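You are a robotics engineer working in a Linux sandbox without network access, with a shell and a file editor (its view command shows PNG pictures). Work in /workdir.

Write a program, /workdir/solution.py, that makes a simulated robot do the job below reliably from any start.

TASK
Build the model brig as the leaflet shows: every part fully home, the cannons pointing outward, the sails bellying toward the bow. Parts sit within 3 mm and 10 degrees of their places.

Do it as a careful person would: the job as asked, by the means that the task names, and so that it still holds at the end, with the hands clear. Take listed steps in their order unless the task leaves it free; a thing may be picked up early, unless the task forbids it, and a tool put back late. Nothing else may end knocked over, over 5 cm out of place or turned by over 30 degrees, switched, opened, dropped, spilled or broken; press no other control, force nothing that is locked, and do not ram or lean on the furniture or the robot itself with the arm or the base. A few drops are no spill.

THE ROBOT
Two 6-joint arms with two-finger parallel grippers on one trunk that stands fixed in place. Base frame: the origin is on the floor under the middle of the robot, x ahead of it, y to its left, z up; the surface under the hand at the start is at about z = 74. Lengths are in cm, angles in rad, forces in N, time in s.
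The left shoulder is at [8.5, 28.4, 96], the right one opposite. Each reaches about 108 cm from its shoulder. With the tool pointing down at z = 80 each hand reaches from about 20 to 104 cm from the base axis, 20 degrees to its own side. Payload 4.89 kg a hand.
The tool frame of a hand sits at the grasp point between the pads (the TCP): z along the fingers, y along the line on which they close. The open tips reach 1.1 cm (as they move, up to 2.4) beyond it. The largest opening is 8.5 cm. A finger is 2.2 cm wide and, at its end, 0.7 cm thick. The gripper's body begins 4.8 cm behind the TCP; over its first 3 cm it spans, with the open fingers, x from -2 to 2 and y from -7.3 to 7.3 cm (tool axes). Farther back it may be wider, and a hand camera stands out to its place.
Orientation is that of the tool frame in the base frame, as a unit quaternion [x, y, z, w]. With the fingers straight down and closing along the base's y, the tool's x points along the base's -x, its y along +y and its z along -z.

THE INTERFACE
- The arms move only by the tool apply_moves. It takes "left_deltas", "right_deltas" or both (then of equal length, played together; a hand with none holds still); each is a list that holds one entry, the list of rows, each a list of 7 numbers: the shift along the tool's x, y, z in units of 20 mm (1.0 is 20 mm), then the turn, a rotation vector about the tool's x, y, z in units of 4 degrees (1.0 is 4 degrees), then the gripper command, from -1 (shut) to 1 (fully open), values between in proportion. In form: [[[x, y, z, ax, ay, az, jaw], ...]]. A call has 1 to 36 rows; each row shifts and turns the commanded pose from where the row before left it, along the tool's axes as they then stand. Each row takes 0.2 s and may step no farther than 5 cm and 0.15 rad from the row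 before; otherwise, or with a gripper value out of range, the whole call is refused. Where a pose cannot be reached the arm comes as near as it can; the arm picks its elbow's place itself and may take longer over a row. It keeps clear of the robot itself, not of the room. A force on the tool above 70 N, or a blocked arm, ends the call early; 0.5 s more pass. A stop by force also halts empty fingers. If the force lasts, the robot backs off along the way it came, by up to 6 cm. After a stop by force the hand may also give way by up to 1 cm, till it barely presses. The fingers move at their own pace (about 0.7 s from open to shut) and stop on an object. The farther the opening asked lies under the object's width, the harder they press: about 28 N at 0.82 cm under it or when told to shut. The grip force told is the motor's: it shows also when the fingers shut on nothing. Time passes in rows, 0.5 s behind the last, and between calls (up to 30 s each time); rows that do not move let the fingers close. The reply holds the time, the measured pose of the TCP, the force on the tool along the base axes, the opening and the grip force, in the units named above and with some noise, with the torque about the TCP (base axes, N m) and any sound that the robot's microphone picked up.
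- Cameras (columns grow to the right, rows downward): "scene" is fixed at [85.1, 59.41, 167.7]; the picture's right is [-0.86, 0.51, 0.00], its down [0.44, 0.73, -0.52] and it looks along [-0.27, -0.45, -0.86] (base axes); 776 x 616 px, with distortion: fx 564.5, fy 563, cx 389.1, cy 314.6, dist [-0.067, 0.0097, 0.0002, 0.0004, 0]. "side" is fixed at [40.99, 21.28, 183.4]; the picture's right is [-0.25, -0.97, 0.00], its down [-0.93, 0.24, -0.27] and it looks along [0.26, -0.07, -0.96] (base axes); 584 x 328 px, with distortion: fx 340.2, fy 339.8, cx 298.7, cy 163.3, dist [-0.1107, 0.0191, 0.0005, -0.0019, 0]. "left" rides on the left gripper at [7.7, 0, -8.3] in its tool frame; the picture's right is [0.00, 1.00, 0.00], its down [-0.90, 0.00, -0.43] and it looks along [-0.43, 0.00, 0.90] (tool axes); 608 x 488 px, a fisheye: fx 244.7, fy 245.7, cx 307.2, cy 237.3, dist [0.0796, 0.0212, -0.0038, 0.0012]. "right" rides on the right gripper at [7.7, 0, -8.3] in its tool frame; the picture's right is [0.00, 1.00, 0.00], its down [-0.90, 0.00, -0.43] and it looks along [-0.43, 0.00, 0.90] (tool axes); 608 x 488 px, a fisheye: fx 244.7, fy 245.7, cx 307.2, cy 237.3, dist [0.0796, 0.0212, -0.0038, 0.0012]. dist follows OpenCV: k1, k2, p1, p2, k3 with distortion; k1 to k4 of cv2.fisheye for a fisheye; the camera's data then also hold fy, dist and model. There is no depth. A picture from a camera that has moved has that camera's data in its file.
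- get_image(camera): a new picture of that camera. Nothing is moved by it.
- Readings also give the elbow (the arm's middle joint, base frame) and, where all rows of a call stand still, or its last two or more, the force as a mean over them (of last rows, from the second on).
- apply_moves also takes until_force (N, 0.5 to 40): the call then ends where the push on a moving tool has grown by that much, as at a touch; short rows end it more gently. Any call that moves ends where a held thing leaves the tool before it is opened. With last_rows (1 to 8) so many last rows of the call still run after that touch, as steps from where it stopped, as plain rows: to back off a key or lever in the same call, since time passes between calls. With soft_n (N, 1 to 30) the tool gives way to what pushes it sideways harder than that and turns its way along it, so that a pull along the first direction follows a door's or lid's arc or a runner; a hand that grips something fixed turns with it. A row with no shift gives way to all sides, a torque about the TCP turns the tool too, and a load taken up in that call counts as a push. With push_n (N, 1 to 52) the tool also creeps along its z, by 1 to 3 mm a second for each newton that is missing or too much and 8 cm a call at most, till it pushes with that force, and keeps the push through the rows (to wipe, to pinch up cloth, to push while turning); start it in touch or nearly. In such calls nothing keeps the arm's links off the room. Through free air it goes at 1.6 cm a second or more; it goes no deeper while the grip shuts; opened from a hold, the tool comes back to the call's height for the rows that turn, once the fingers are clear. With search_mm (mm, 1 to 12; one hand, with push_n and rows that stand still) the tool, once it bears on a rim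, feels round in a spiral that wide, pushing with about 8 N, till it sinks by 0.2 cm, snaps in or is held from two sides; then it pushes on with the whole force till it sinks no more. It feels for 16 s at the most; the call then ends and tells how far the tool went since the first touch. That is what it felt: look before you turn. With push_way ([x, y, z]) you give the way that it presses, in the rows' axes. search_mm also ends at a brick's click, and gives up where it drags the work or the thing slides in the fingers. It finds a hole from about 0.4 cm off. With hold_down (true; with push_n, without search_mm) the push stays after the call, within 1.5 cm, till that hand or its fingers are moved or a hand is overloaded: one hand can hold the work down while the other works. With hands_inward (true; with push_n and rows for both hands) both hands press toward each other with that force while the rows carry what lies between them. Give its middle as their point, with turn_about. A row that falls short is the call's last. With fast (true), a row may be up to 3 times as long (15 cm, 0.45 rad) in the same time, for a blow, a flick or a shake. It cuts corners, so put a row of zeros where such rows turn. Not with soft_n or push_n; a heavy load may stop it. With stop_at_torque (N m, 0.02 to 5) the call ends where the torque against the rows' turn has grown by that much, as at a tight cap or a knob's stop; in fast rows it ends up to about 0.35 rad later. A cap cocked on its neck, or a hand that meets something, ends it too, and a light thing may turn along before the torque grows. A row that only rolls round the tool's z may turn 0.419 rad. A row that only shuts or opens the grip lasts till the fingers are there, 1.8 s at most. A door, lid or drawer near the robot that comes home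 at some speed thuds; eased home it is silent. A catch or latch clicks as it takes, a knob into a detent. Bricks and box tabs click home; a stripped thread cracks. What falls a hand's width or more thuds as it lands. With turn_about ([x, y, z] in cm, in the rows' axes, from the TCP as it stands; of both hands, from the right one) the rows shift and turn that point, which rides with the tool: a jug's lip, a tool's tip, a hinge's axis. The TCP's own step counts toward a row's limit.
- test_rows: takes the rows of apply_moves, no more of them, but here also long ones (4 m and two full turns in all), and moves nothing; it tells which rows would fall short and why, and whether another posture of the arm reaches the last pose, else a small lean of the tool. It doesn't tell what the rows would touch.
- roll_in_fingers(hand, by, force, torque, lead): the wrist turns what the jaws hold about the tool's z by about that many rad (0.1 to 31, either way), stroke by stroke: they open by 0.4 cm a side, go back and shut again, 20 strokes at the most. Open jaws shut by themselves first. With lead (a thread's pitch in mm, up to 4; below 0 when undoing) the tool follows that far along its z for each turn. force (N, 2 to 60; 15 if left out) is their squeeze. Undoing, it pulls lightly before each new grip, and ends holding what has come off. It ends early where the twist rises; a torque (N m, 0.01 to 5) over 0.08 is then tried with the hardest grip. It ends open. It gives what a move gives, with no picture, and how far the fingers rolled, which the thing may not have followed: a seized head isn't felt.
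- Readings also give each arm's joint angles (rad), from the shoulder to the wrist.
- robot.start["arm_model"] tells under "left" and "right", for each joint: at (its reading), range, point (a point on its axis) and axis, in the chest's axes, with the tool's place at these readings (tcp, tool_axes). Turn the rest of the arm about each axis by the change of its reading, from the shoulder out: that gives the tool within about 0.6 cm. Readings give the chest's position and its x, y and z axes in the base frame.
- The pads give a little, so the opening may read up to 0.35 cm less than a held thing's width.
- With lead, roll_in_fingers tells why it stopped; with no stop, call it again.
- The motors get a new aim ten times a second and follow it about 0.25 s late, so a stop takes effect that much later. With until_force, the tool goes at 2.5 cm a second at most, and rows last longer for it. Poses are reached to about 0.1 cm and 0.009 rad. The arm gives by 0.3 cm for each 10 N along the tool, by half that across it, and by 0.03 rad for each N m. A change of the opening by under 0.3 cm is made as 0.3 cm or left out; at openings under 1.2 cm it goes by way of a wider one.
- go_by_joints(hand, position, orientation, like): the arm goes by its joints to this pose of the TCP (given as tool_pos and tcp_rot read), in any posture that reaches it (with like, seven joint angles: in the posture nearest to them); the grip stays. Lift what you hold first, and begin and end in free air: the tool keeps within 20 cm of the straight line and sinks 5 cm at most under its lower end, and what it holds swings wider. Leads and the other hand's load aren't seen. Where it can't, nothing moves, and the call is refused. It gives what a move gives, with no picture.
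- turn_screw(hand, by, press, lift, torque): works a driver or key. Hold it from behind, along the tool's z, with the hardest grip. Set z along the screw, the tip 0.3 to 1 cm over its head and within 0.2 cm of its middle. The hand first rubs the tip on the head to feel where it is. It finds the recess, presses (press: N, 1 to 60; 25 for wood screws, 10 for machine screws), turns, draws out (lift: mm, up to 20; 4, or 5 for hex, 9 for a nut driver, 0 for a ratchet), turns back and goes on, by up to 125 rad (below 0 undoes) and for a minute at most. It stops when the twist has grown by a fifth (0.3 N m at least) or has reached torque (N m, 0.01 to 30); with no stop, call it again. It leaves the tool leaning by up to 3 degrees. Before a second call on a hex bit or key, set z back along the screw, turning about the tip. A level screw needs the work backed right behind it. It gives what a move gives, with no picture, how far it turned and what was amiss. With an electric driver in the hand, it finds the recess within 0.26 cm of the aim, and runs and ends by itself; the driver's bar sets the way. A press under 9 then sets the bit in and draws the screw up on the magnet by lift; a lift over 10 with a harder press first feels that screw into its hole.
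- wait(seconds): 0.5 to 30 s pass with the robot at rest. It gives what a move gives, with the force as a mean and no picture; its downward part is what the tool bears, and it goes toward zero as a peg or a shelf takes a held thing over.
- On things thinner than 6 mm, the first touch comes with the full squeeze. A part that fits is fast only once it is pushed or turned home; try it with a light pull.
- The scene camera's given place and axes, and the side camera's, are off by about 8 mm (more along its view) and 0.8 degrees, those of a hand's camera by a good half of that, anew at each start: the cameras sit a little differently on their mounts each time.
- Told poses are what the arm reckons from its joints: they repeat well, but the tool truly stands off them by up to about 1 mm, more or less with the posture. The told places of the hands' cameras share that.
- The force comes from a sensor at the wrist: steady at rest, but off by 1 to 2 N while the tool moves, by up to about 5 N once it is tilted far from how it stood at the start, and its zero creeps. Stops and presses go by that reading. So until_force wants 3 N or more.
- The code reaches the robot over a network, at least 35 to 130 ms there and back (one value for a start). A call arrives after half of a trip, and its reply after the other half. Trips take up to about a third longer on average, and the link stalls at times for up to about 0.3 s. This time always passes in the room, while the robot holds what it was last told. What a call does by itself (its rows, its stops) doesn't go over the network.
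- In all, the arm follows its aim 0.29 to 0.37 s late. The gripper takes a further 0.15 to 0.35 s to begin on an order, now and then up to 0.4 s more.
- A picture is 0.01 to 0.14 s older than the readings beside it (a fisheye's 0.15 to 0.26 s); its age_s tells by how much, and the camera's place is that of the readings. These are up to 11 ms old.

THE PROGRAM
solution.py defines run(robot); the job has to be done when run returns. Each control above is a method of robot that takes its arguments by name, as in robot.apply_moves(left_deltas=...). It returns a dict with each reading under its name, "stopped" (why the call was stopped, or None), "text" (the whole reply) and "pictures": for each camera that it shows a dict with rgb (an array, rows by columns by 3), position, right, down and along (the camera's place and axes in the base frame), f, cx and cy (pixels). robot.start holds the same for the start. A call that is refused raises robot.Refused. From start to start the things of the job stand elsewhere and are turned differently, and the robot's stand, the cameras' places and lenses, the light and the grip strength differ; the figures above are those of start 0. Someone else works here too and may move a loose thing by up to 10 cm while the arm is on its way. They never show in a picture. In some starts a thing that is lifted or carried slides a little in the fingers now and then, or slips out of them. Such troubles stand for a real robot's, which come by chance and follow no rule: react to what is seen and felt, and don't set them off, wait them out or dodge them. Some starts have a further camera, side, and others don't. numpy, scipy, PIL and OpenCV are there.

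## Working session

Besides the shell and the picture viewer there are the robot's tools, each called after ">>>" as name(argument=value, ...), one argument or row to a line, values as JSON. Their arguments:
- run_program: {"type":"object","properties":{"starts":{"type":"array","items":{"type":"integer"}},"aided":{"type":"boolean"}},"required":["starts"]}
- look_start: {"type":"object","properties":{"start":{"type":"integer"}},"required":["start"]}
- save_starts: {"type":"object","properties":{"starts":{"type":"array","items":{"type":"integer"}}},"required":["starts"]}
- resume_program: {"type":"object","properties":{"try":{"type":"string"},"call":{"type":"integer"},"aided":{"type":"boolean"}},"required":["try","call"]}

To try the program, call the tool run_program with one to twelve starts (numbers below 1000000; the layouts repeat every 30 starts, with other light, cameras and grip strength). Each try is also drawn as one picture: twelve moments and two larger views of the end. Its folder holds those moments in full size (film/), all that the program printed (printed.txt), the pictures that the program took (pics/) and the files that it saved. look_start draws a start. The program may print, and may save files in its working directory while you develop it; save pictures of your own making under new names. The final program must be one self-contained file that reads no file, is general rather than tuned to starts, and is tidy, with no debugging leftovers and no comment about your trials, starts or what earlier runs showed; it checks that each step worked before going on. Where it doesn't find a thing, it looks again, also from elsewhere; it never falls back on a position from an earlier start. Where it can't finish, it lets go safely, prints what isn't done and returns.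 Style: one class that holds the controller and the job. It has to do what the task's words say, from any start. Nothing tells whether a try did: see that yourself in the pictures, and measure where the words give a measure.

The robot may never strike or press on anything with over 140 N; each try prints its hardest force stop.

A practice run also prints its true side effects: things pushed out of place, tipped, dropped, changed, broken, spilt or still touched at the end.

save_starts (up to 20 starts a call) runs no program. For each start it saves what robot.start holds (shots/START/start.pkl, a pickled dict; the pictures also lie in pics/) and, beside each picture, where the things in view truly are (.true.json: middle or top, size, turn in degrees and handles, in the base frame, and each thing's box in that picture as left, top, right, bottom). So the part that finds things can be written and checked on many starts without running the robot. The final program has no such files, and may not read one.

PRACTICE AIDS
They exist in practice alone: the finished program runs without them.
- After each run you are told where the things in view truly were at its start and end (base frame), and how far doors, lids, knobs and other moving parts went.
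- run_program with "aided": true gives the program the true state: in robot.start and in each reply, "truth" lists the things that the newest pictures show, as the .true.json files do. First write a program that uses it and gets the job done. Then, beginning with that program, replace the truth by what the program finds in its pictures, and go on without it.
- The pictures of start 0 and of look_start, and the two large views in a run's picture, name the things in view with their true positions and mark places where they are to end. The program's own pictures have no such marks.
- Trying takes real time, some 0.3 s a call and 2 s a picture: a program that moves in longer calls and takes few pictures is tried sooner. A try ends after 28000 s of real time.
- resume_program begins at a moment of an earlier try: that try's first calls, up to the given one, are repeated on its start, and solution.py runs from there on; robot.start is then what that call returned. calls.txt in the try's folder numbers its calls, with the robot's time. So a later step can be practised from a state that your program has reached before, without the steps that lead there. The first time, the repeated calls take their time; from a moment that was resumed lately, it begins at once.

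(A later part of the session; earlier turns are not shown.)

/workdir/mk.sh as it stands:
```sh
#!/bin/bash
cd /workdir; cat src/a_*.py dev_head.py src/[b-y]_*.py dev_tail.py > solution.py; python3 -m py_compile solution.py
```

>>> run_program(
  starts=[171,172,173,174,175,176,177,178,179,180],
)

```text
start 171: the program ran to its end; ended at 820 s after 390 calls; force stops 0; side effects: none; picture: runs/042_start171/film.png
truly, at the start (base frame, cm): ship cannon middle [44.1, 27.1, 76.1], turned -177.0 degrees; ship cannon middle [61.5, 59.1, 75.3], turned -3.0 degrees; ship cannon middle [50.7, 25.0, 76.1], turned -88.0 degrees; ship cannon middle [50.9, 20.6, 76.1], turned 60.0 degrees; deck house middle [44.0, 3.0, 76.7], turned -67.0 degrees; ship boat middle [51.5, 11.5, 76.0], turned -84.0 degrees; ship helm middle [54.6, 1.9, 76.8], turned 135.0 degrees; thick mast middle [71.0, -17.0, 80.9], turned -90.0 degrees; wide sail middle [68.0, 51.2, 78.9], turned -90.0 degrees; topmast middle [53.8, -26.3, 79.5], turned -62.0 degrees; narrow sail middle [52.0, 51.2, 79.1], turned -90.0 degrees; pennant middle [52.1, -12.2, 76.8], turned -127.0 degrees; thick mast middle [71.0, -24.0, 80.9], turned -90.0 degrees; wide sail middle [68.0, 43.7, 78.9], turned -90.0 degrees; topmast middle [44.9, -20.3, 79.5], turned 120.0 degrees; narrow sail middle [52.0, 43.7, 79.1], turned -90.0 degrees
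truly, at the end (base frame, cm): ship cannon middle [68.7, 19.5, 82.9], turned 90.0 degrees; ship cannon middle [61.3, 19.5, 82.9], turned -89.0 degrees; ship cannon middle [61.3, 11.0, 82.9], turned -89.0 degrees; ship cannon middle [68.7, 11.0, 82.9], turned 90.0 degrees; deck house middle [65.0, 28.3, 83.5], turned 90.0 degrees; ship boat middle [65.0, 15.3, 82.8], turned -90.0 degrees; ship helm middle [65.0, 33.4, 83.6], turned -90.0 degrees; thick mast middle [65.0, 23.3, 86.1], turned -90.0 degrees; wide sail middle [65.0, 22.4, 88.0], turned -90.0 degrees; topmast middle [65.0, 6.4, 95.6], turned -90.0 degrees; narrow sail middle [65.1, 22.4, 96.4], turned -90.0 degrees; pennant middle [65.0, 5.0, 101.0], turned -90.0 degrees; thick mast middle [65.0, 6.5, 86.1], turned -90.0 degrees; wide sail middle [65.0, 5.6, 88.0], turned -90.0 degrees; topmast middle [65.0, 23.2, 95.6], turned -180.0 degrees; narrow sail middle [65.0, 5.5, 96.4], turned -90.0 degrees
The brig is built.

start 172: the program ran to its end; ended at 874 s after 412 calls; force stops 0; side effects: none; picture: runs/042_start172/film.png
truly, at the start (base frame, cm): ship cannon middle [64.5, 19.3, 76.1], turned -52.0 degrees; ship cannon middle [60.7, 4.6, 76.1], turned -140.0 degrees; ship cannon middle [70.6, 12.1, 76.1], turned 10.0 degrees; ship cannon middle [64.7, 13.4, 76.1], turned -15.0 degrees; deck house middle [59.7, -9.1, 76.7], turned 14.0 degrees; ship boat middle [66.5, 1.5, 76.0], turned -84.0 degrees; ship helm middle [66.5, -8.7, 76.8], turned 130.0 degrees; thick mast middle [86.0, -27.0, 80.9], turned -90.0 degrees; wide sail middle [83.0, 41.2, 78.9], turned -90.0 degrees; topmast middle [67.3, -33.0, 79.5], turned -14.0 degrees; narrow sail middle [67.0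, 41.2, 79.1], turned -90.0 degrees; pennant middle [73.1, -37.2, 76.8], turned -92.0 degrees; thick mast middle [86.0, -34.0, 80.9], turned -90.0 degrees; wide sail middle [83.0, 33.7, 78.9], turned -90.0 degrees; topmast middle [59.1, -26.6, 79.5], turned -83.0 degrees; narrow sail middle [67.0, 33.7, 79.1], turned -90.0 degrees
truly, at the end (base frame, cm): ship cannon middle [76.2, 1.0, 82.9], turned -90.0 degrees; ship cannon middle [76.3, 9.5, 82.9], turned -90.0 degrees; ship cannon middle [83.7, 1.0, 82.9], turned 90.0 degrees; ship cannon middle [83.7, 9.5, 82.9], turned 90.0 degrees; deck house middle [80.0, 18.3, 83.5], turned -91.0 degrees; ship boat middle [80.0, 5.2, 82.8], turned -90.0 degrees; ship helm middle [80.0, 23.4, 83.6], turned 90.0 degrees; thick mast middle [80.0, 13.3, 86.1], turned -90.0 degrees; wide sail middle [80.0, 12.4, 88.0], turned -90.0 degrees; topmast middle [80.0, -3.5, 95.6], turned 0.0 degrees; narrow sail middle [80.0, -4.4, 96.4], turned -90.0 degrees; pennant middle [80.0, -4.9, 101.0], turned -90.0 degrees; thick mast middle [80.0, -3.5, 86.1], turned -90.0 degrees; wide sail middle [80.0, -4.4, 88.0], turned -91.0 degrees; topmast middle [80.0, 13.2, 95.5], turned 0.0 degrees; narrow sail middle [80.0, 12.3, 96.4], turned -90.0 degrees
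The brig is built.

start 173: the program ran to its end; ended at 903 s after 444 calls; force stops 0; side effects: none; picture: runs/042_start173/film.png
truly, at the start (base frame, cm): ship cannon middle [43.3, 10.4, 76.1], turned -64.0 degrees; ship cannon middle [42.6, 17.0, 76.1], turned -52.0 degrees; ship cannon middle [51.4, 4.5, 76.1], turned 120.0 degrees; ship cannon middle [50.7, -0.6, 76.1], turned -81.0 degrees; deck house middle [47.1, -17.5, 76.7], turned -7.0 degrees; ship boat middle [53.7, -8.1, 76.0], turned 89.0 degrees; ship helm middle [59.6, -52.7, 74.9], turned 135.0 degrees; thick mast middle [71.0, -37.0, 80.9], turned -90.0 degrees; wide sail middle [68.0, 31.2, 78.9], turned -90.0 degrees; topmast middle [59.7, -45.2, 79.5], turned 14.0 degrees; narrow sail middle [52.0, 31.2, 79.1], turned -90.0 degrees; pennant middle [48.6, -43.8, 76.8], turned -47.0 degrees; thick mast middle [71.0, -44.0, 80.9], turned -90.0 degrees; wide sail middle [68.0, 23.7, 78.9], turned -90.0 degrees; topmast middle [76.3, -32.2, 79.5], turned -5.0 degrees; narrow sail middle [52.0, 23.7, 79.1], turned -90.0 degrees
truly, at the end (base frame, cm): ship cannon middle [68.7, -0.5, 82.9], turned 91.0 degrees; ship cannon middle [61.3, -0.5, 82.9], turned -90.0 degrees; ship cannon middle [68.7, -8.9, 82.9], turned 90.0 degrees; ship cannon middle [61.4, -8.9, 82.9], turned -90.0 degrees; deck house middle [65.0, 8.3, 83.5], turned 90.0 degrees; ship boat middle [65.0, -4.7, 82.8], turned 90.0 degrees; ship helm middle [65.0, 13.4, 83.6], turned 90.0 degrees; thick mast middle [65.0, -13.5, 86.1], turned -90.0 degrees; wide sail middle [65.0, -14.3, 88.0], turned -90.0 degrees; topmast middle [65.1, -13.5, 95.6], turned 0.0 degrees; narrow sail middle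 [65.1, 2.4, 96.4], turned -90.0 degrees; pennant middle [65.1, 1.8, 101.0], turned -89.0 degrees; thick mast middle [65.0, 3.3, 86.1], turned -90.0 degrees; wide sail middle [65.0, 2.4, 88.0], turned -90.0 degrees; topmast middle [65.0, 3.3, 95.6], turned 0.0 degrees; narrow sail middle [65.1, -14.4, 96.4], turned -90.0 degrees
The brig is built.

start 174: the program ran to its end; ended at 833 s after 397 calls; force stops 0; side effects: none; picture: runs/042_start174/film.png
truly, at the start (base frame, cm): ship cannon middle [76.0, 49.7, 75.3], turned -68.0 degrees; ship cannon middle [55.5, -9.7, 76.1], turned 40.0 degrees; ship cannon middle [55.4, 1.4, 76.1], turned 8.0 degrees; ship cannon middle [55.7, 13.8, 76.1], turned -44.0 degrees; deck house middle [43.8, -15.6, 76.7], turned 94.0 degrees; ship boat middle [51.5, 1.5, 76.0], turned -84.0 degrees; ship helm middle [50.5, -8.9, 76.8], turned 3.0 degrees; thick mast middle [71.0, -27.0, 80.9], turned -90.0 degrees; wide sail middle [68.0, 41.2, 78.9], turned -90.0 degrees; topmast middle [54.7, -21.6, 79.5], turned 139.0 degrees; narrow sail middle [52.0, 41.2, 79.1], turned -90.0 degrees; pennant middle [48.8, -26.0, 76.8], turned -17.0 degrees; thick mast middle [71.0, -34.0, 80.9], turned -90.0 degrees; wide sail middle [68.0, 33.7, 78.9], turned -90.0 degrees; topmast middle [45.3, -32.4, 79.5], turned -128.0 degrees; narrow sail middle [52.0, 33.7, 79.1], turned -90.0 degrees
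truly, at the end (base frame, cm): ship cannon middle [61.3, 1.0, 82.9], turned -91.0 degrees; ship cannon middle [68.7, 9.5, 82.9], turned 90.0 degrees; ship cannon middle [68.7, 1.0, 82.9], turned 91.0 degrees; ship cannon middle [61.3, 9.5, 82.9], turned -91.0 degrees; deck house middle [65.0, 18.3, 83.5], turned 90.0 degrees; ship boat middle [65.0, 5.3, 82.8], turned -90.0 degrees; ship helm middle [65.0, 23.4, 83.6], turned 90.0 degrees; thick mast middle [65.0, 13.3, 86.1], turned -90.0 degrees; wide sail middle [65.1, 12.4, 88.0], turned -87.0 degrees; topmast middle [65.0, 13.2, 95.5], turned -180.0 degrees; narrow sail middle [65.0, 12.4, 96.4], turned -90.0 degrees; pennant middle [65.1, -5.0, 101.0], turned -90.0 degrees; thick mast middle [65.0, -3.5, 86.1], turned -90.0 degrees; wide sail middle [65.1, -4.3, 88.0], turned -90.0 degrees; topmast middle [65.0, -3.6, 95.6], turned -90.0 degrees; narrow sail middle [65.1, -4.4, 96.4], turned -90.0 degrees
The brig is built.

start 175: the program ran to its end; ended at 951 s after 436 calls; force stops 0; side effects: none; picture: runs/042_start175/film.png
truly, at the start (base frame, cm): ship cannon middle [43.4, 41.6, 76.1], turned 53.0 degrees; ship cannon middle [37.0, -8.6, 75.3], turned 0.0 degrees; ship cannon middle [45.6, 3.2, 76.1], turned 164.0 degrees; ship cannon middle [50.3, 0.9, 76.1], turned 0.0 degrees; deck house middle [48.2, -11.7, 76.7], turned -101.0 degrees; ship boat middle [47.4, 11.4, 76.0], turned 99.0 degrees; ship helm middle [41.8, -5.0, 76.8], turned -136.0 degrees; thick mast middle [66.0, -32.0, 80.9], turned -90.0 degrees; wide sail middle [63.0, 36.2, 78.9], turned -90.0 degrees; topmast middle [52.8, -30.0, 79.5], turned -8.0 degrees; narrow sail middle [47.0,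 36.2, 79.1], turned -90.0 degrees; pennant middle [41.0, -34.7, 76.8], turned -52.0 degrees; thick mast middle [66.0, -39.0, 80.9], turned -90.0 degrees; wide sail middle [63.0, 28.7, 78.9], turned -90.0 degrees; topmast middle [59.6, -37.2, 79.5], turned -81.0 degrees; narrow sail middle [47.0, 28.7, 79.1], turned -90.0 degrees
truly, at the end (base frame, cm): ship cannon middle [56.3, -4.0, 82.9], turned -91.0 degrees; ship cannon middle [63.7, 4.5, 82.9], turned 90.0 degrees; ship cannon middle [63.7, -4.0, 82.9], turned 90.0 degrees; ship cannon middle [56.3, 4.5, 82.9], turned -90.0 degrees; deck house middle [60.0, 13.2, 83.5], turned -90.0 degrees; ship boat middle [60.0, 0.2, 82.8], turned 90.0 degrees; ship helm middle [60.0, 18.4, 83.6], turned -89.0 degrees; thick mast middle [60.0, -8.5, 86.1], turned -180.0 degrees; wide sail middle [60.1, -9.4, 88.0], turned -90.0 degrees; topmast middle [60.0, 8.2, 95.5], turned 0.0 degrees; narrow sail middle [60.0, 7.4, 96.4], turned -90.0 degrees; pennant middle [60.0, 6.9, 101.0], turned -90.0 degrees; thick mast middle [60.0, 8.3, 86.1], turned -90.0 degrees; wide sail middle [60.0, 7.4, 88.0], turned -91.0 degrees; topmast middle [60.1, -8.6, 95.5], turned -90.0 degrees; narrow sail middle [60.1, -9.4, 96.4], turned -90.0 degrees
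The brig is built.

start 176: the program ran to its end; ended at 997 s after 474 calls; force stops 0; side effects: none; picture: runs/042_start176/film.png
truly, at the start (base frame, cm): ship cannon middle [64.6, 44.4, 75.3], turned -48.0 degrees; ship cannon middle [58.5, 20.3, 76.1], turned 15.0 degrees; ship cannon middle [58.5, 9.9, 76.1], turned 75.0 degrees; ship cannon middle [54.9, 3.7, 76.1], turned -4.0 degrees; deck house middle [52.5, -19.2, 76.7], turned -57.0 degrees; ship boat middle [55.6, -4.7, 76.0], turned -103.0 degrees; ship helm middle [67.0, -44.1, 76.8], turned 92.0 degrees; thick mast middle [76.0, -32.0, 80.9], turned -90.0 degrees; wide sail middle [73.0, 36.2, 78.9], turned -90.0 degrees; topmast middle [81.5, -36.2, 79.5], turned -69.0 degrees; narrow sail middle [57.0, 36.2, 79.1], turned -90.0 degrees; pennant middle [59.7, -30.9, 76.8], turned -118.0 degrees; thick mast middle [76.0, -39.0, 80.9], turned -90.0 degrees; wide sail middle [73.0, 28.7, 78.9], turned -90.0 degrees; topmast middle [80.6, -30.0, 79.5], turned 117.0 degrees; narrow sail middle [57.0, 28.7, 79.1], turned -90.0 degrees
truly, at the end (base frame, cm): ship cannon middle [66.3, -4.0, 82.9], turned -91.0 degrees; ship cannon middle [66.3, 4.6, 82.9], turned -90.0 degrees; ship cannon middle [73.7, 4.5, 82.9], turned 90.0 degrees; ship cannon middle [73.7, -3.9, 82.9], turned 90.0 degrees; deck house middle [70.0, 13.3, 83.5], turned -90.0 degrees; ship boat middle [70.0, 0.3, 82.8], turned -90.0 degrees; ship helm middle [70.0, 18.5, 83.6], turned 90.0 degrees; thick mast middle [70.0, -8.5, 86.1], turned -90.0 degrees; wide sail middle [70.0, -9.3, 88.0], turned -90.0 degrees; topmast middle [70.1, -8.5, 95.6], turned -90.0 degrees; narrow sail middle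 [70.0, 7.3, 96.4], turned -90.0 degrees; pennant middle [70.0, 6.9, 101.0], turned -90.0 degrees; thick mast middle [70.0, 8.3, 86.1], turned -90.0 degrees; wide sail middle [70.0, 7.4, 88.0], turned -90.0 degrees; topmast middle [70.0, 8.2, 95.6], turned 90.0 degrees; narrow sail middle [70.1, -9.4, 96.4], turned -90.0 degrees
The brig is built.

start 177: the program ran to its end; ended at 1617 s after 800 calls; force stops 0; side effects: none; picture: runs/042_start177/film.png
truly, at the start (base frame, cm): ship cannon middle [65.6, 38.9, 76.1], turned 124.0 degrees; ship cannon middle [55.1, 22.2, 76.1], turned 171.0 degrees; ship cannon middle [66.9, 13.9, 76.1], turned -6.0 degrees; ship cannon middle [61.9, 18.0, 76.1], turned -63.0 degrees; deck house middle [64.8, -1.5, 76.7], turned -165.0 degrees; ship boat middle [64.8, 25.1, 76.0], turned 114.0 degrees; ship helm middle [56.6, -4.5, 76.8], turned -119.0 degrees; thick mast middle [81.0, -17.0, 80.9], turned -90.0 degrees; wide sail middle [78.0, 51.2, 78.9], turned -90.0 degrees; topmast middle [63.1, -11.1, 79.5], turned -94.0 degrees; narrow sail middle [62.0, 51.2, 79.1], turned -90.0 degrees; pennant middle [55.0, -25.8, 76.8], turned 82.0 degrees; thick mast middle [81.0, -24.0, 80.9], turned -90.0 degrees; wide sail middle [78.0, 43.7, 78.9], turned -90.0 degrees; topmast middle [55.2, -19.6, 79.5], turned 77.0 degrees; narrow sail middle [62.0, 43.7, 79.1], turned -90.0 degrees
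truly, at the end (base frame, cm): ship cannon middle [78.6, 19.5, 82.9], turned 91.0 degrees; ship cannon middle [71.3, 19.4, 82.9], turned -89.0 degrees; ship cannon middle [78.7, 11.0, 82.9], turned 90.0 degrees; ship cannon middle [71.3, 11.0, 82.9], turned -90.0 degrees; deck house middle [75.0, 28.3, 83.5], turned 90.0 degrees; ship boat middle [75.0, 15.2, 82.8], turned 90.0 degrees; ship helm middle [74.9, 33.4, 83.6], turned -90.0 degrees; thick mast middle [75.0, 23.3, 86.1], turned -90.0 degrees; wide sail middle [74.9, 22.4, 88.0], turned -90.0 degrees; topmast middle [75.0, 23.3, 95.6], turned -90.0 degrees; narrow sail middle [75.0, 5.6, 96.4], turned -90.0 degrees; pennant middle [55.0, -25.8, 76.8], turned 82.0 degrees; thick mast middle [75.0, 6.5, 86.1], turned -90.0 degrees; wide sail middle [75.0, 5.6, 88.0], turned -90.0 degrees; topmast middle [75.0, 6.4, 95.6], turned 90.0 degrees; narrow sail middle [61.1, -4.6, 76.0], turned -43.0 degrees
Not fitted: narrow sail, pennant, pennant

start 178: the program ran to its end; ended at 838 s after 402 calls; force stops 0; side effects: none; picture: runs/042_start178/film.png
truly, at the start (base frame, cm): ship cannon middle [52.5, -8.2, 75.9], turned 123.0 degrees; ship cannon middle [63.7, 36.4, 76.1], turned 13.0 degrees; ship cannon middle [60.7, 5.0, 76.1], turned -88.0 degrees; ship cannon middle [65.7, 0.7, 76.1], turned -84.0 degrees; deck house middle [63.1, -28.2, 76.7], turned 77.0 degrees; ship boat middle [61.5, -8.5, 76.0], turned -84.0 degrees; ship helm middle [55.3, -18.2, 76.8], turned 11.0 degrees; thick mast middle [81.0, -37.0, 80.9], turned -90.0 degrees; wide sail middle [78.0, 31.2, 78.9], turned -90.0 degrees; topmast middle [59.1, -48.1, 79.5], turned -171.0 degrees; narrow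 sail middle [62.0, 31.2, 79.1], turned -90.0 degrees; pennant middle [67.5, -34.6, 76.8], turned -41.0 degrees; thick mast middle [81.0, -44.0, 80.9], turned -90.0 degrees; wide sail middle [78.0, 23.7, 78.9], turned -90.0 degrees; topmast middle [86.0, -29.8, 79.5], turned -18.0 degrees; narrow sail middle [62.0, 23.7, 79.1], turned -90.0 degrees
truly, at the end (base frame, cm): ship cannon middle [78.7, -9.0, 82.9], turned 90.0 degrees; ship cannon middle [78.7, -0.5, 82.9], turned 90.0 degrees; ship cannon middle [71.3, -8.9, 82.9], turned -90.0 degrees; ship cannon middle [71.3, -0.5, 82.9], turned -90.0 degrees; deck house middle [75.0, 8.3, 83.5], turned 90.0 degrees; ship boat middle [75.0, -4.7, 82.8], turned -90.0 degrees; ship helm middle [75.0, 13.4, 83.6], turned 90.0 degrees; thick mast middle [75.0, -13.5, 86.1], turned -90.0 degrees; wide sail middle [75.0, 2.5, 88.0], turned -90.0 degrees; topmast middle [75.0, -13.5, 95.6], turned -180.0 degrees; narrow sail middle [75.1, 2.4, 96.4], turned -90.0 degrees; pennant middle [75.0, -14.9, 101.0], turned -90.0 degrees; thick mast middle [75.0, 3.3, 86.1], turned -90.0 degrees; wide sail middle [75.0, -14.3, 88.0], turned -90.0 degrees; topmast middle [75.0, 3.3, 95.6], turned 0.0 degrees; narrow sail middle [75.1, -14.4, 96.4], turned -89.0 degrees
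The brig is built.

start 179: the program ran to its end; ended at 919 s after 435 calls; force stops 0; side effects: none; picture: runs/042_start179/film.png
truly, at the start (base frame, cm): ship cannon middle [42.8, 21.0, 76.1], turned -83.0 degrees; ship cannon middle [38.2, 14.7, 76.1], turned -28.0 degrees; ship cannon middle [45.2, 11.7, 76.1], turned -68.0 degrees; ship cannon middle [50.9, 1.1, 76.1], turned 155.0 degrees; deck house middle [41.8, -6.5, 76.7], turned 109.0 degrees; ship boat middle [46.5, 1.5, 76.0], turned -84.0 degrees; ship helm middle [49.8, -13.0, 76.8], turned -60.0 degrees; thick mast middle [66.0, -27.0, 80.9], turned -90.0 degrees; wide sail middle [63.0, 41.2, 78.9], turned -90.0 degrees; topmast middle [42.4, -24.3, 79.5], turned 125.0 degrees; narrow sail middle [47.0, 41.2, 79.1], turned -90.0 degrees; pennant middle [50.0, -36.2, 76.8], turned -48.0 degrees; thick mast middle [66.0, -34.0, 80.9], turned -90.0 degrees; wide sail middle [63.0, 33.7, 78.9], turned -90.0 degrees; topmast middle [57.0, -30.3, 79.5], turned 39.0 degrees; narrow sail middle [47.0, 33.7, 79.1], turned -90.0 degrees
truly, at the end (base frame, cm): ship cannon middle [56.3, 1.0, 82.9], turned -90.0 degrees; ship cannon middle [63.7, 1.0, 82.9], turned 91.0 degrees; ship cannon middle [63.7, 9.5, 82.9], turned 91.0 degrees; ship cannon middle [56.3, 9.5, 82.9], turned -90.0 degrees; deck house middle [60.0, 18.3, 83.5], turned -90.0 degrees; ship boat middle [60.1, 5.3, 82.8], turned -90.0 degrees; ship helm middle [60.0, 23.4, 83.6], turned 90.0 degrees; thick mast middle [60.0, -3.5, 86.1], turned -90.0 degrees; wide sail middle [60.0, 12.5, 88.0], turned -90.0 degrees; topmast middle [60.1, -3.6, 95.6], turned 90.0 degrees; narrow sail middle [60.1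, 12.4, 96.4], turned -90.0 degrees; pennant middle [60.0, 11.8, 101.0], turned -90.0 degrees; thick mast middle [60.0, 13.3, 86.1], turned -90.0 degrees; wide sail middle [60.0, -4.4, 88.0], turned -90.0 degrees; topmast middle [60.1, 13.2, 95.6], turned 0.0 degrees; narrow sail middle [60.1, -4.4, 96.4], turned -90.0 degrees
The brig is built.

start 180: the program ran to its end; ended at 997 s after 472 calls; force stops 0; side effects: none; picture: runs/042_start180/film.png
truly, at the start (base frame, cm): ship cannon middle [70.0, 51.7, 76.1], turned 135.0 degrees; ship cannon middle [51.2, 6.3, 76.1], turned 43.0 degrees; ship cannon middle [57.2, 8.3, 76.1], turned -139.0 degrees; ship cannon middle [55.7, 14.4, 76.1], turned -81.0 degrees; deck house middle [55.4, -9.2, 76.7], turned 99.0 degrees; ship boat middle [58.7, 1.5, 76.0], turned 12.0 degrees; ship helm middle [48.9, 1.1, 76.8], turned 16.0 degrees; thick mast middle [76.0, -22.0, 80.9], turned -90.0 degrees; wide sail middle [73.0, 46.2, 78.9], turned -90.0 degrees; topmast middle [81.9, -14.5, 79.5], turned 167.0 degrees; narrow sail middle [57.0, 46.2, 79.1], turned -90.0 degrees; pennant middle [54.8, -16.3, 76.8], turned 10.0 degrees; thick mast middle [76.0, -29.0, 80.9], turned -90.0 degrees; wide sail middle [73.0, 38.7, 78.9], turned -90.0 degrees; topmast middle [48.6, -16.5, 79.5], turned 10.0 degrees; narrow sail middle [57.0, 38.7, 79.1], turned -90.0 degrees
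truly, at the end (base frame, cm): ship cannon middle [73.7, 14.5, 82.9], turned 91.0 degrees; ship cannon middle [73.7, 6.0, 82.9], turned 90.0 degrees; ship cannon middle [66.3, 14.5, 82.9], turned -90.0 degrees; ship cannon middle [66.3, 6.0, 82.9], turned -90.0 degrees; deck house middle [70.0, 23.3, 83.5], turned 90.0 degrees; ship boat middle [70.0, 10.3, 82.8], turned -90.0 degrees; ship helm middle [70.0, 28.4, 83.6], turned 90.0 degrees; thick mast middle [70.0, 18.3, 86.1], turned -90.0 degrees; wide sail middle [70.0, 17.4, 88.0], turned -90.0 degrees; topmast middle [70.1, 1.5, 95.6], turned 180.0 degrees; narrow sail middle [70.1, 17.4, 96.4], turned -90.0 degrees; pennant middle [70.1, 0.1, 101.0], turned -90.0 degrees; thick mast middle [70.0, 1.5, 86.1], turned -90.0 degrees; wide sail middle [70.0, 0.6, 88.0], turned -90.0 degrees; topmast middle [70.1, 18.2, 95.6], turned 90.0 degrees; narrow sail middle [70.1, 0.6, 96.4], turned -90.0 degrees
The brig is built.
```

```bash
cd /workdir && cat fin.py mkres.py && ls runs/042_start177 && ls runs/042_start177/pics | wc -l && sed -n '330,345p' runs/042_start177/calls.txt && ls runs/042_start177/pics | tail -4
```

```text
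from lib import *
import os
def pics(run):
    F=sorted(f for f in glob.glob(f'/workdir/runs/{run}/pics/*.png') if '/000_' not in f)
    C=[l.split() for l in open(f'/workdir/runs/{run}/calls.txt') if 'image' in l]
    out=[]
    for f,c in zip(F,C):
        p=json.load(open(f[:-4]+'.json')); p['file']=f; p['call']=int(c[0]); p['t']=float(c[1]); p['cam']=f.split('_')[-1][:-4]; out.append(p)
    return out
def view(p,mount=np.eye(4)):
    q=dict(p); q['rgb']=np.ascontiguousarray(cv2.imread(p['file'])[...,::-1]); return make_view(q,mount)
def sheet(ims,n=4,f='o.png'):
    ims=ims+[np.zeros_like(ims[0])]*(-len(ims)%n); cv2.imwrite(f,np.vstack([np.hstack(ims[i:i+n]) for i in range(0,len(ims),n)]))
def mounts(P):
    place,_=find_hull([view(p) for p in P[:2]]); M={}
    for h,a in (('right',2),('left',7)):
        V=[view(p) for p in P[a:a+5]]; hull,M[h],s=calibrate(V,find_hull(V,place)[0])
    return M,hull
if __name__=='__main__':
    P=pics(sys.argv[1]); ims=[]
    for i,p in enumerate(P):
        if int(sys.argv[2])<=p['call']<=int(sys.argv[3]):
            im=cv2.resize(cv2.imread(p['file'])[60:400,137:477],(320,320)); cv2.putText(im,f"{i} c{p['call']} {np.round(p['position']).astype(int)}",(3,14),0,0.5,(0,255,255),1); ims.append(im)
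    sheet(ims,5)
from t65 import *
import subprocess
subprocess.run('./mk.sh')
sail=pickle.load(open('/tmp/sail71.pkl','rb'))
L=lambda a:'np.array(%r)'%np.asarray(a).tolist()
open('solution.py','a').write(f'''
def survey(b):
    b.mount=dict(left={L(M['left'])},right={L(M['right'])}); b.jaw={{h:b.width(h) for h in HANDS}}
    b.hull.place={L(hull)}; b.add(b.hull); b.mat={L(mat)}; b.add(fixture(make_shape(leaflet_pieces(),1.2),{L(leaf)}))
    done=('cannon','boat','deck house','helm','mast')
    for s in b.seats:
        if s.kind.name in done or s is b.steps[5][0]:
            s.part=Record(kind=s.kind,shape=s.kind.shape,place=b.seat_place(s),loose=False,clarity=1); b.add(s.part)
    for n,p in [{",".join("(%r,%s)"%(n,L(p)) for n,p in found)}]:
        k=b.kinds[n]
        if k.stand: b.add(fixture(k.stand.shape,p@k.stand.place))
        if n not in done and n!='wide sail':
            b.add(Record(kind=k,shape=k.shape,place=p,loose=True,rest=rests_of(k)[-1] if k.stand else max(rests_of(k),key=lambda r:r.place[2,2]),upright=not k.stand,sure=True,views=[],score=9,share=0.5))
    k=b.kinds['wide sail']; b.add(Record(kind=k,shape=k.shape,place={L(sail)},loose=True,rest=rests_of(k)[0],upright=False,sure=False,views=[],score=9,share=0.5))
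    return True
Dev.survey=survey
SKIP=('topmast','narrow sail','pennant')
''')
calls.txt
film
film.png
pics
printed.txt
solution.py
404
330 675.5 s apply_moves
331 678.4 s apply_moves
332 679.2 s apply_moves
333 680.1 s apply_moves
334 680.9 s apply_moves
335 682.4 s apply_moves
336 686.4 s apply_moves
337 686.5 s get_image
338 688.5 s apply_moves
339 688.6 s get_image
340 692.7 s apply_moves
341 692.7 s get_image
342 694.8 s apply_moves
343 694.9 s get_image
344 705.6 s apply_moves
345 705.6 s get_image
846_left.json
846_left.png
853_left.json
853_left.png
```

View /workdir/runs/042_start177/film.png

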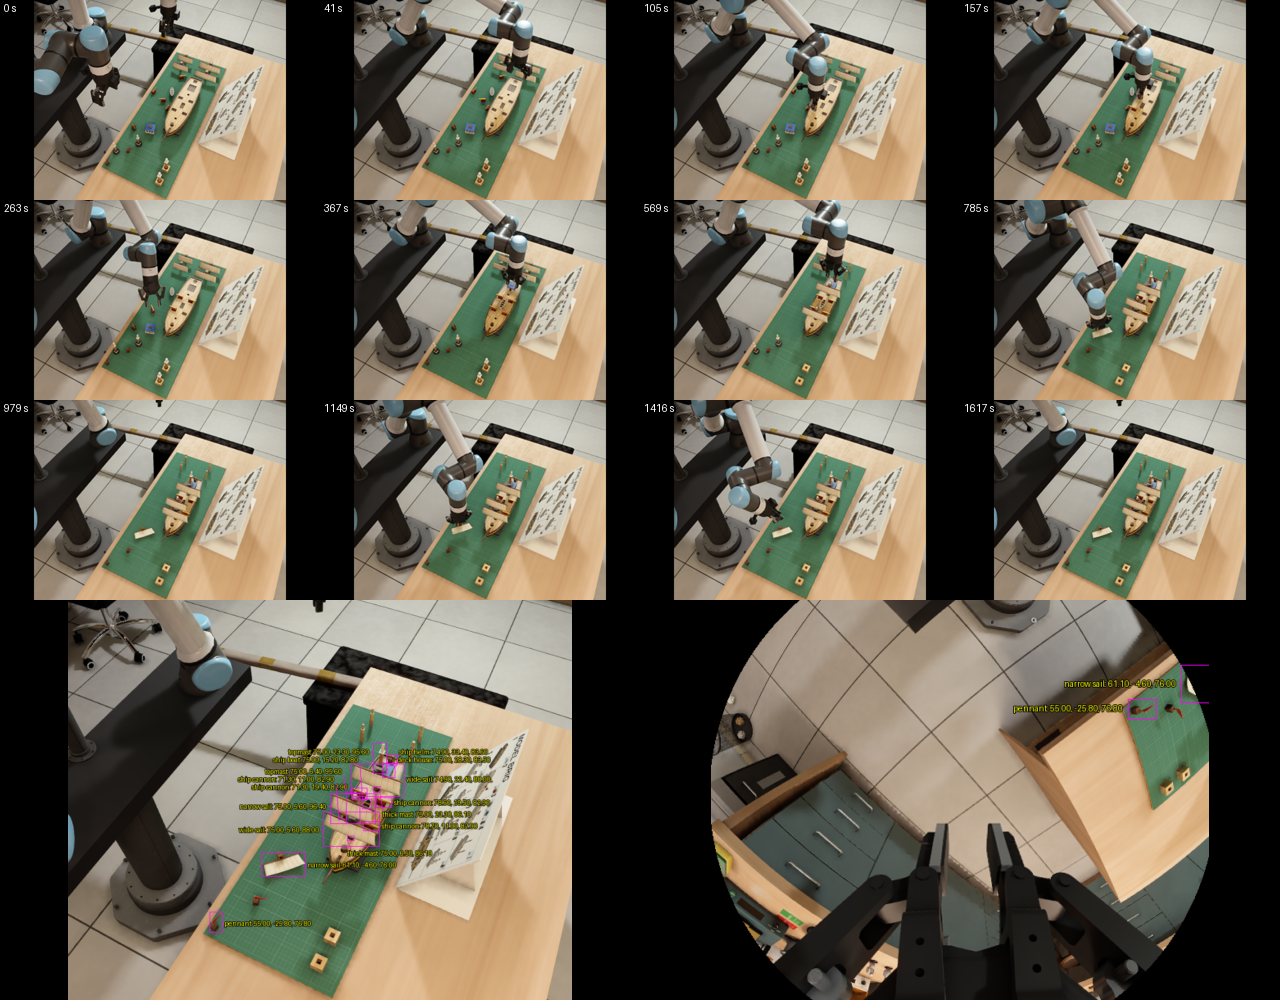

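```bash
cd /workdir && python3 fin.py 042_start177 325 420; awk '$1>=325 && $1<=425{printf "%s:%s%s ", $1,$2,($4=="get_image"?"i":"")}' runs/042_start177/calls.txt
```

```text
325:663.1i 326:668.4 327:668.4i 328:671.9 329:673.2 330:675.5 331:678.4 332:679.2 333:680.1 334:680.9 335:682.4 336:686.4 337:686.5i 338:688.5 339:688.6i 340:692.7 341:692.7i 342:694.8 343:694.9i 344:705.6 345:705.6i 346:708.2 347:708.3i 348:710.8 349:710.9i 350:720.9 351:721.0i 352:724.6 353:726.1 354:728.3 355:735.0 356:735.0i 357:738.3 358:740.0 359:741.6 360:745.7 361:746.7 362:747.8 363:747.8i 364:749.9 365:751.6 366:751.6i 367:759.5 368:759.6i 369:763.0 370:764.3 371:766.5 372:767.3 373:774.1 374:774.2i 375:777.3 376:779.1 377:781.0 378:781.8 379:783.9 380:785.0 381:786.6 382:789.0 383:789.0i 384:791.6 385:791.7i 386:794.2 387:794.3i 388:804.6 389:804.6i 390:808.4 391:809.7 392:811.9 393:813.2 394:814.1 395:815.3 396:815.4i 397:818.7 398:820.5 399:822.4 400:823.2 401:824.8 402:826.1 403:827.9 404:830.1 405:830.1i 406:832.7 407:832.8i 408:835.3 409:835.4i 410:846.5 411:846.5i 412:850.3 413:851.6 414:853.8 415:854.9 416:855.8 417:857.0 418:857.1i 419:860.2 420:862.1 421:863.9 422:864.8 423:866.9 424:868.1 425:869.7 
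```

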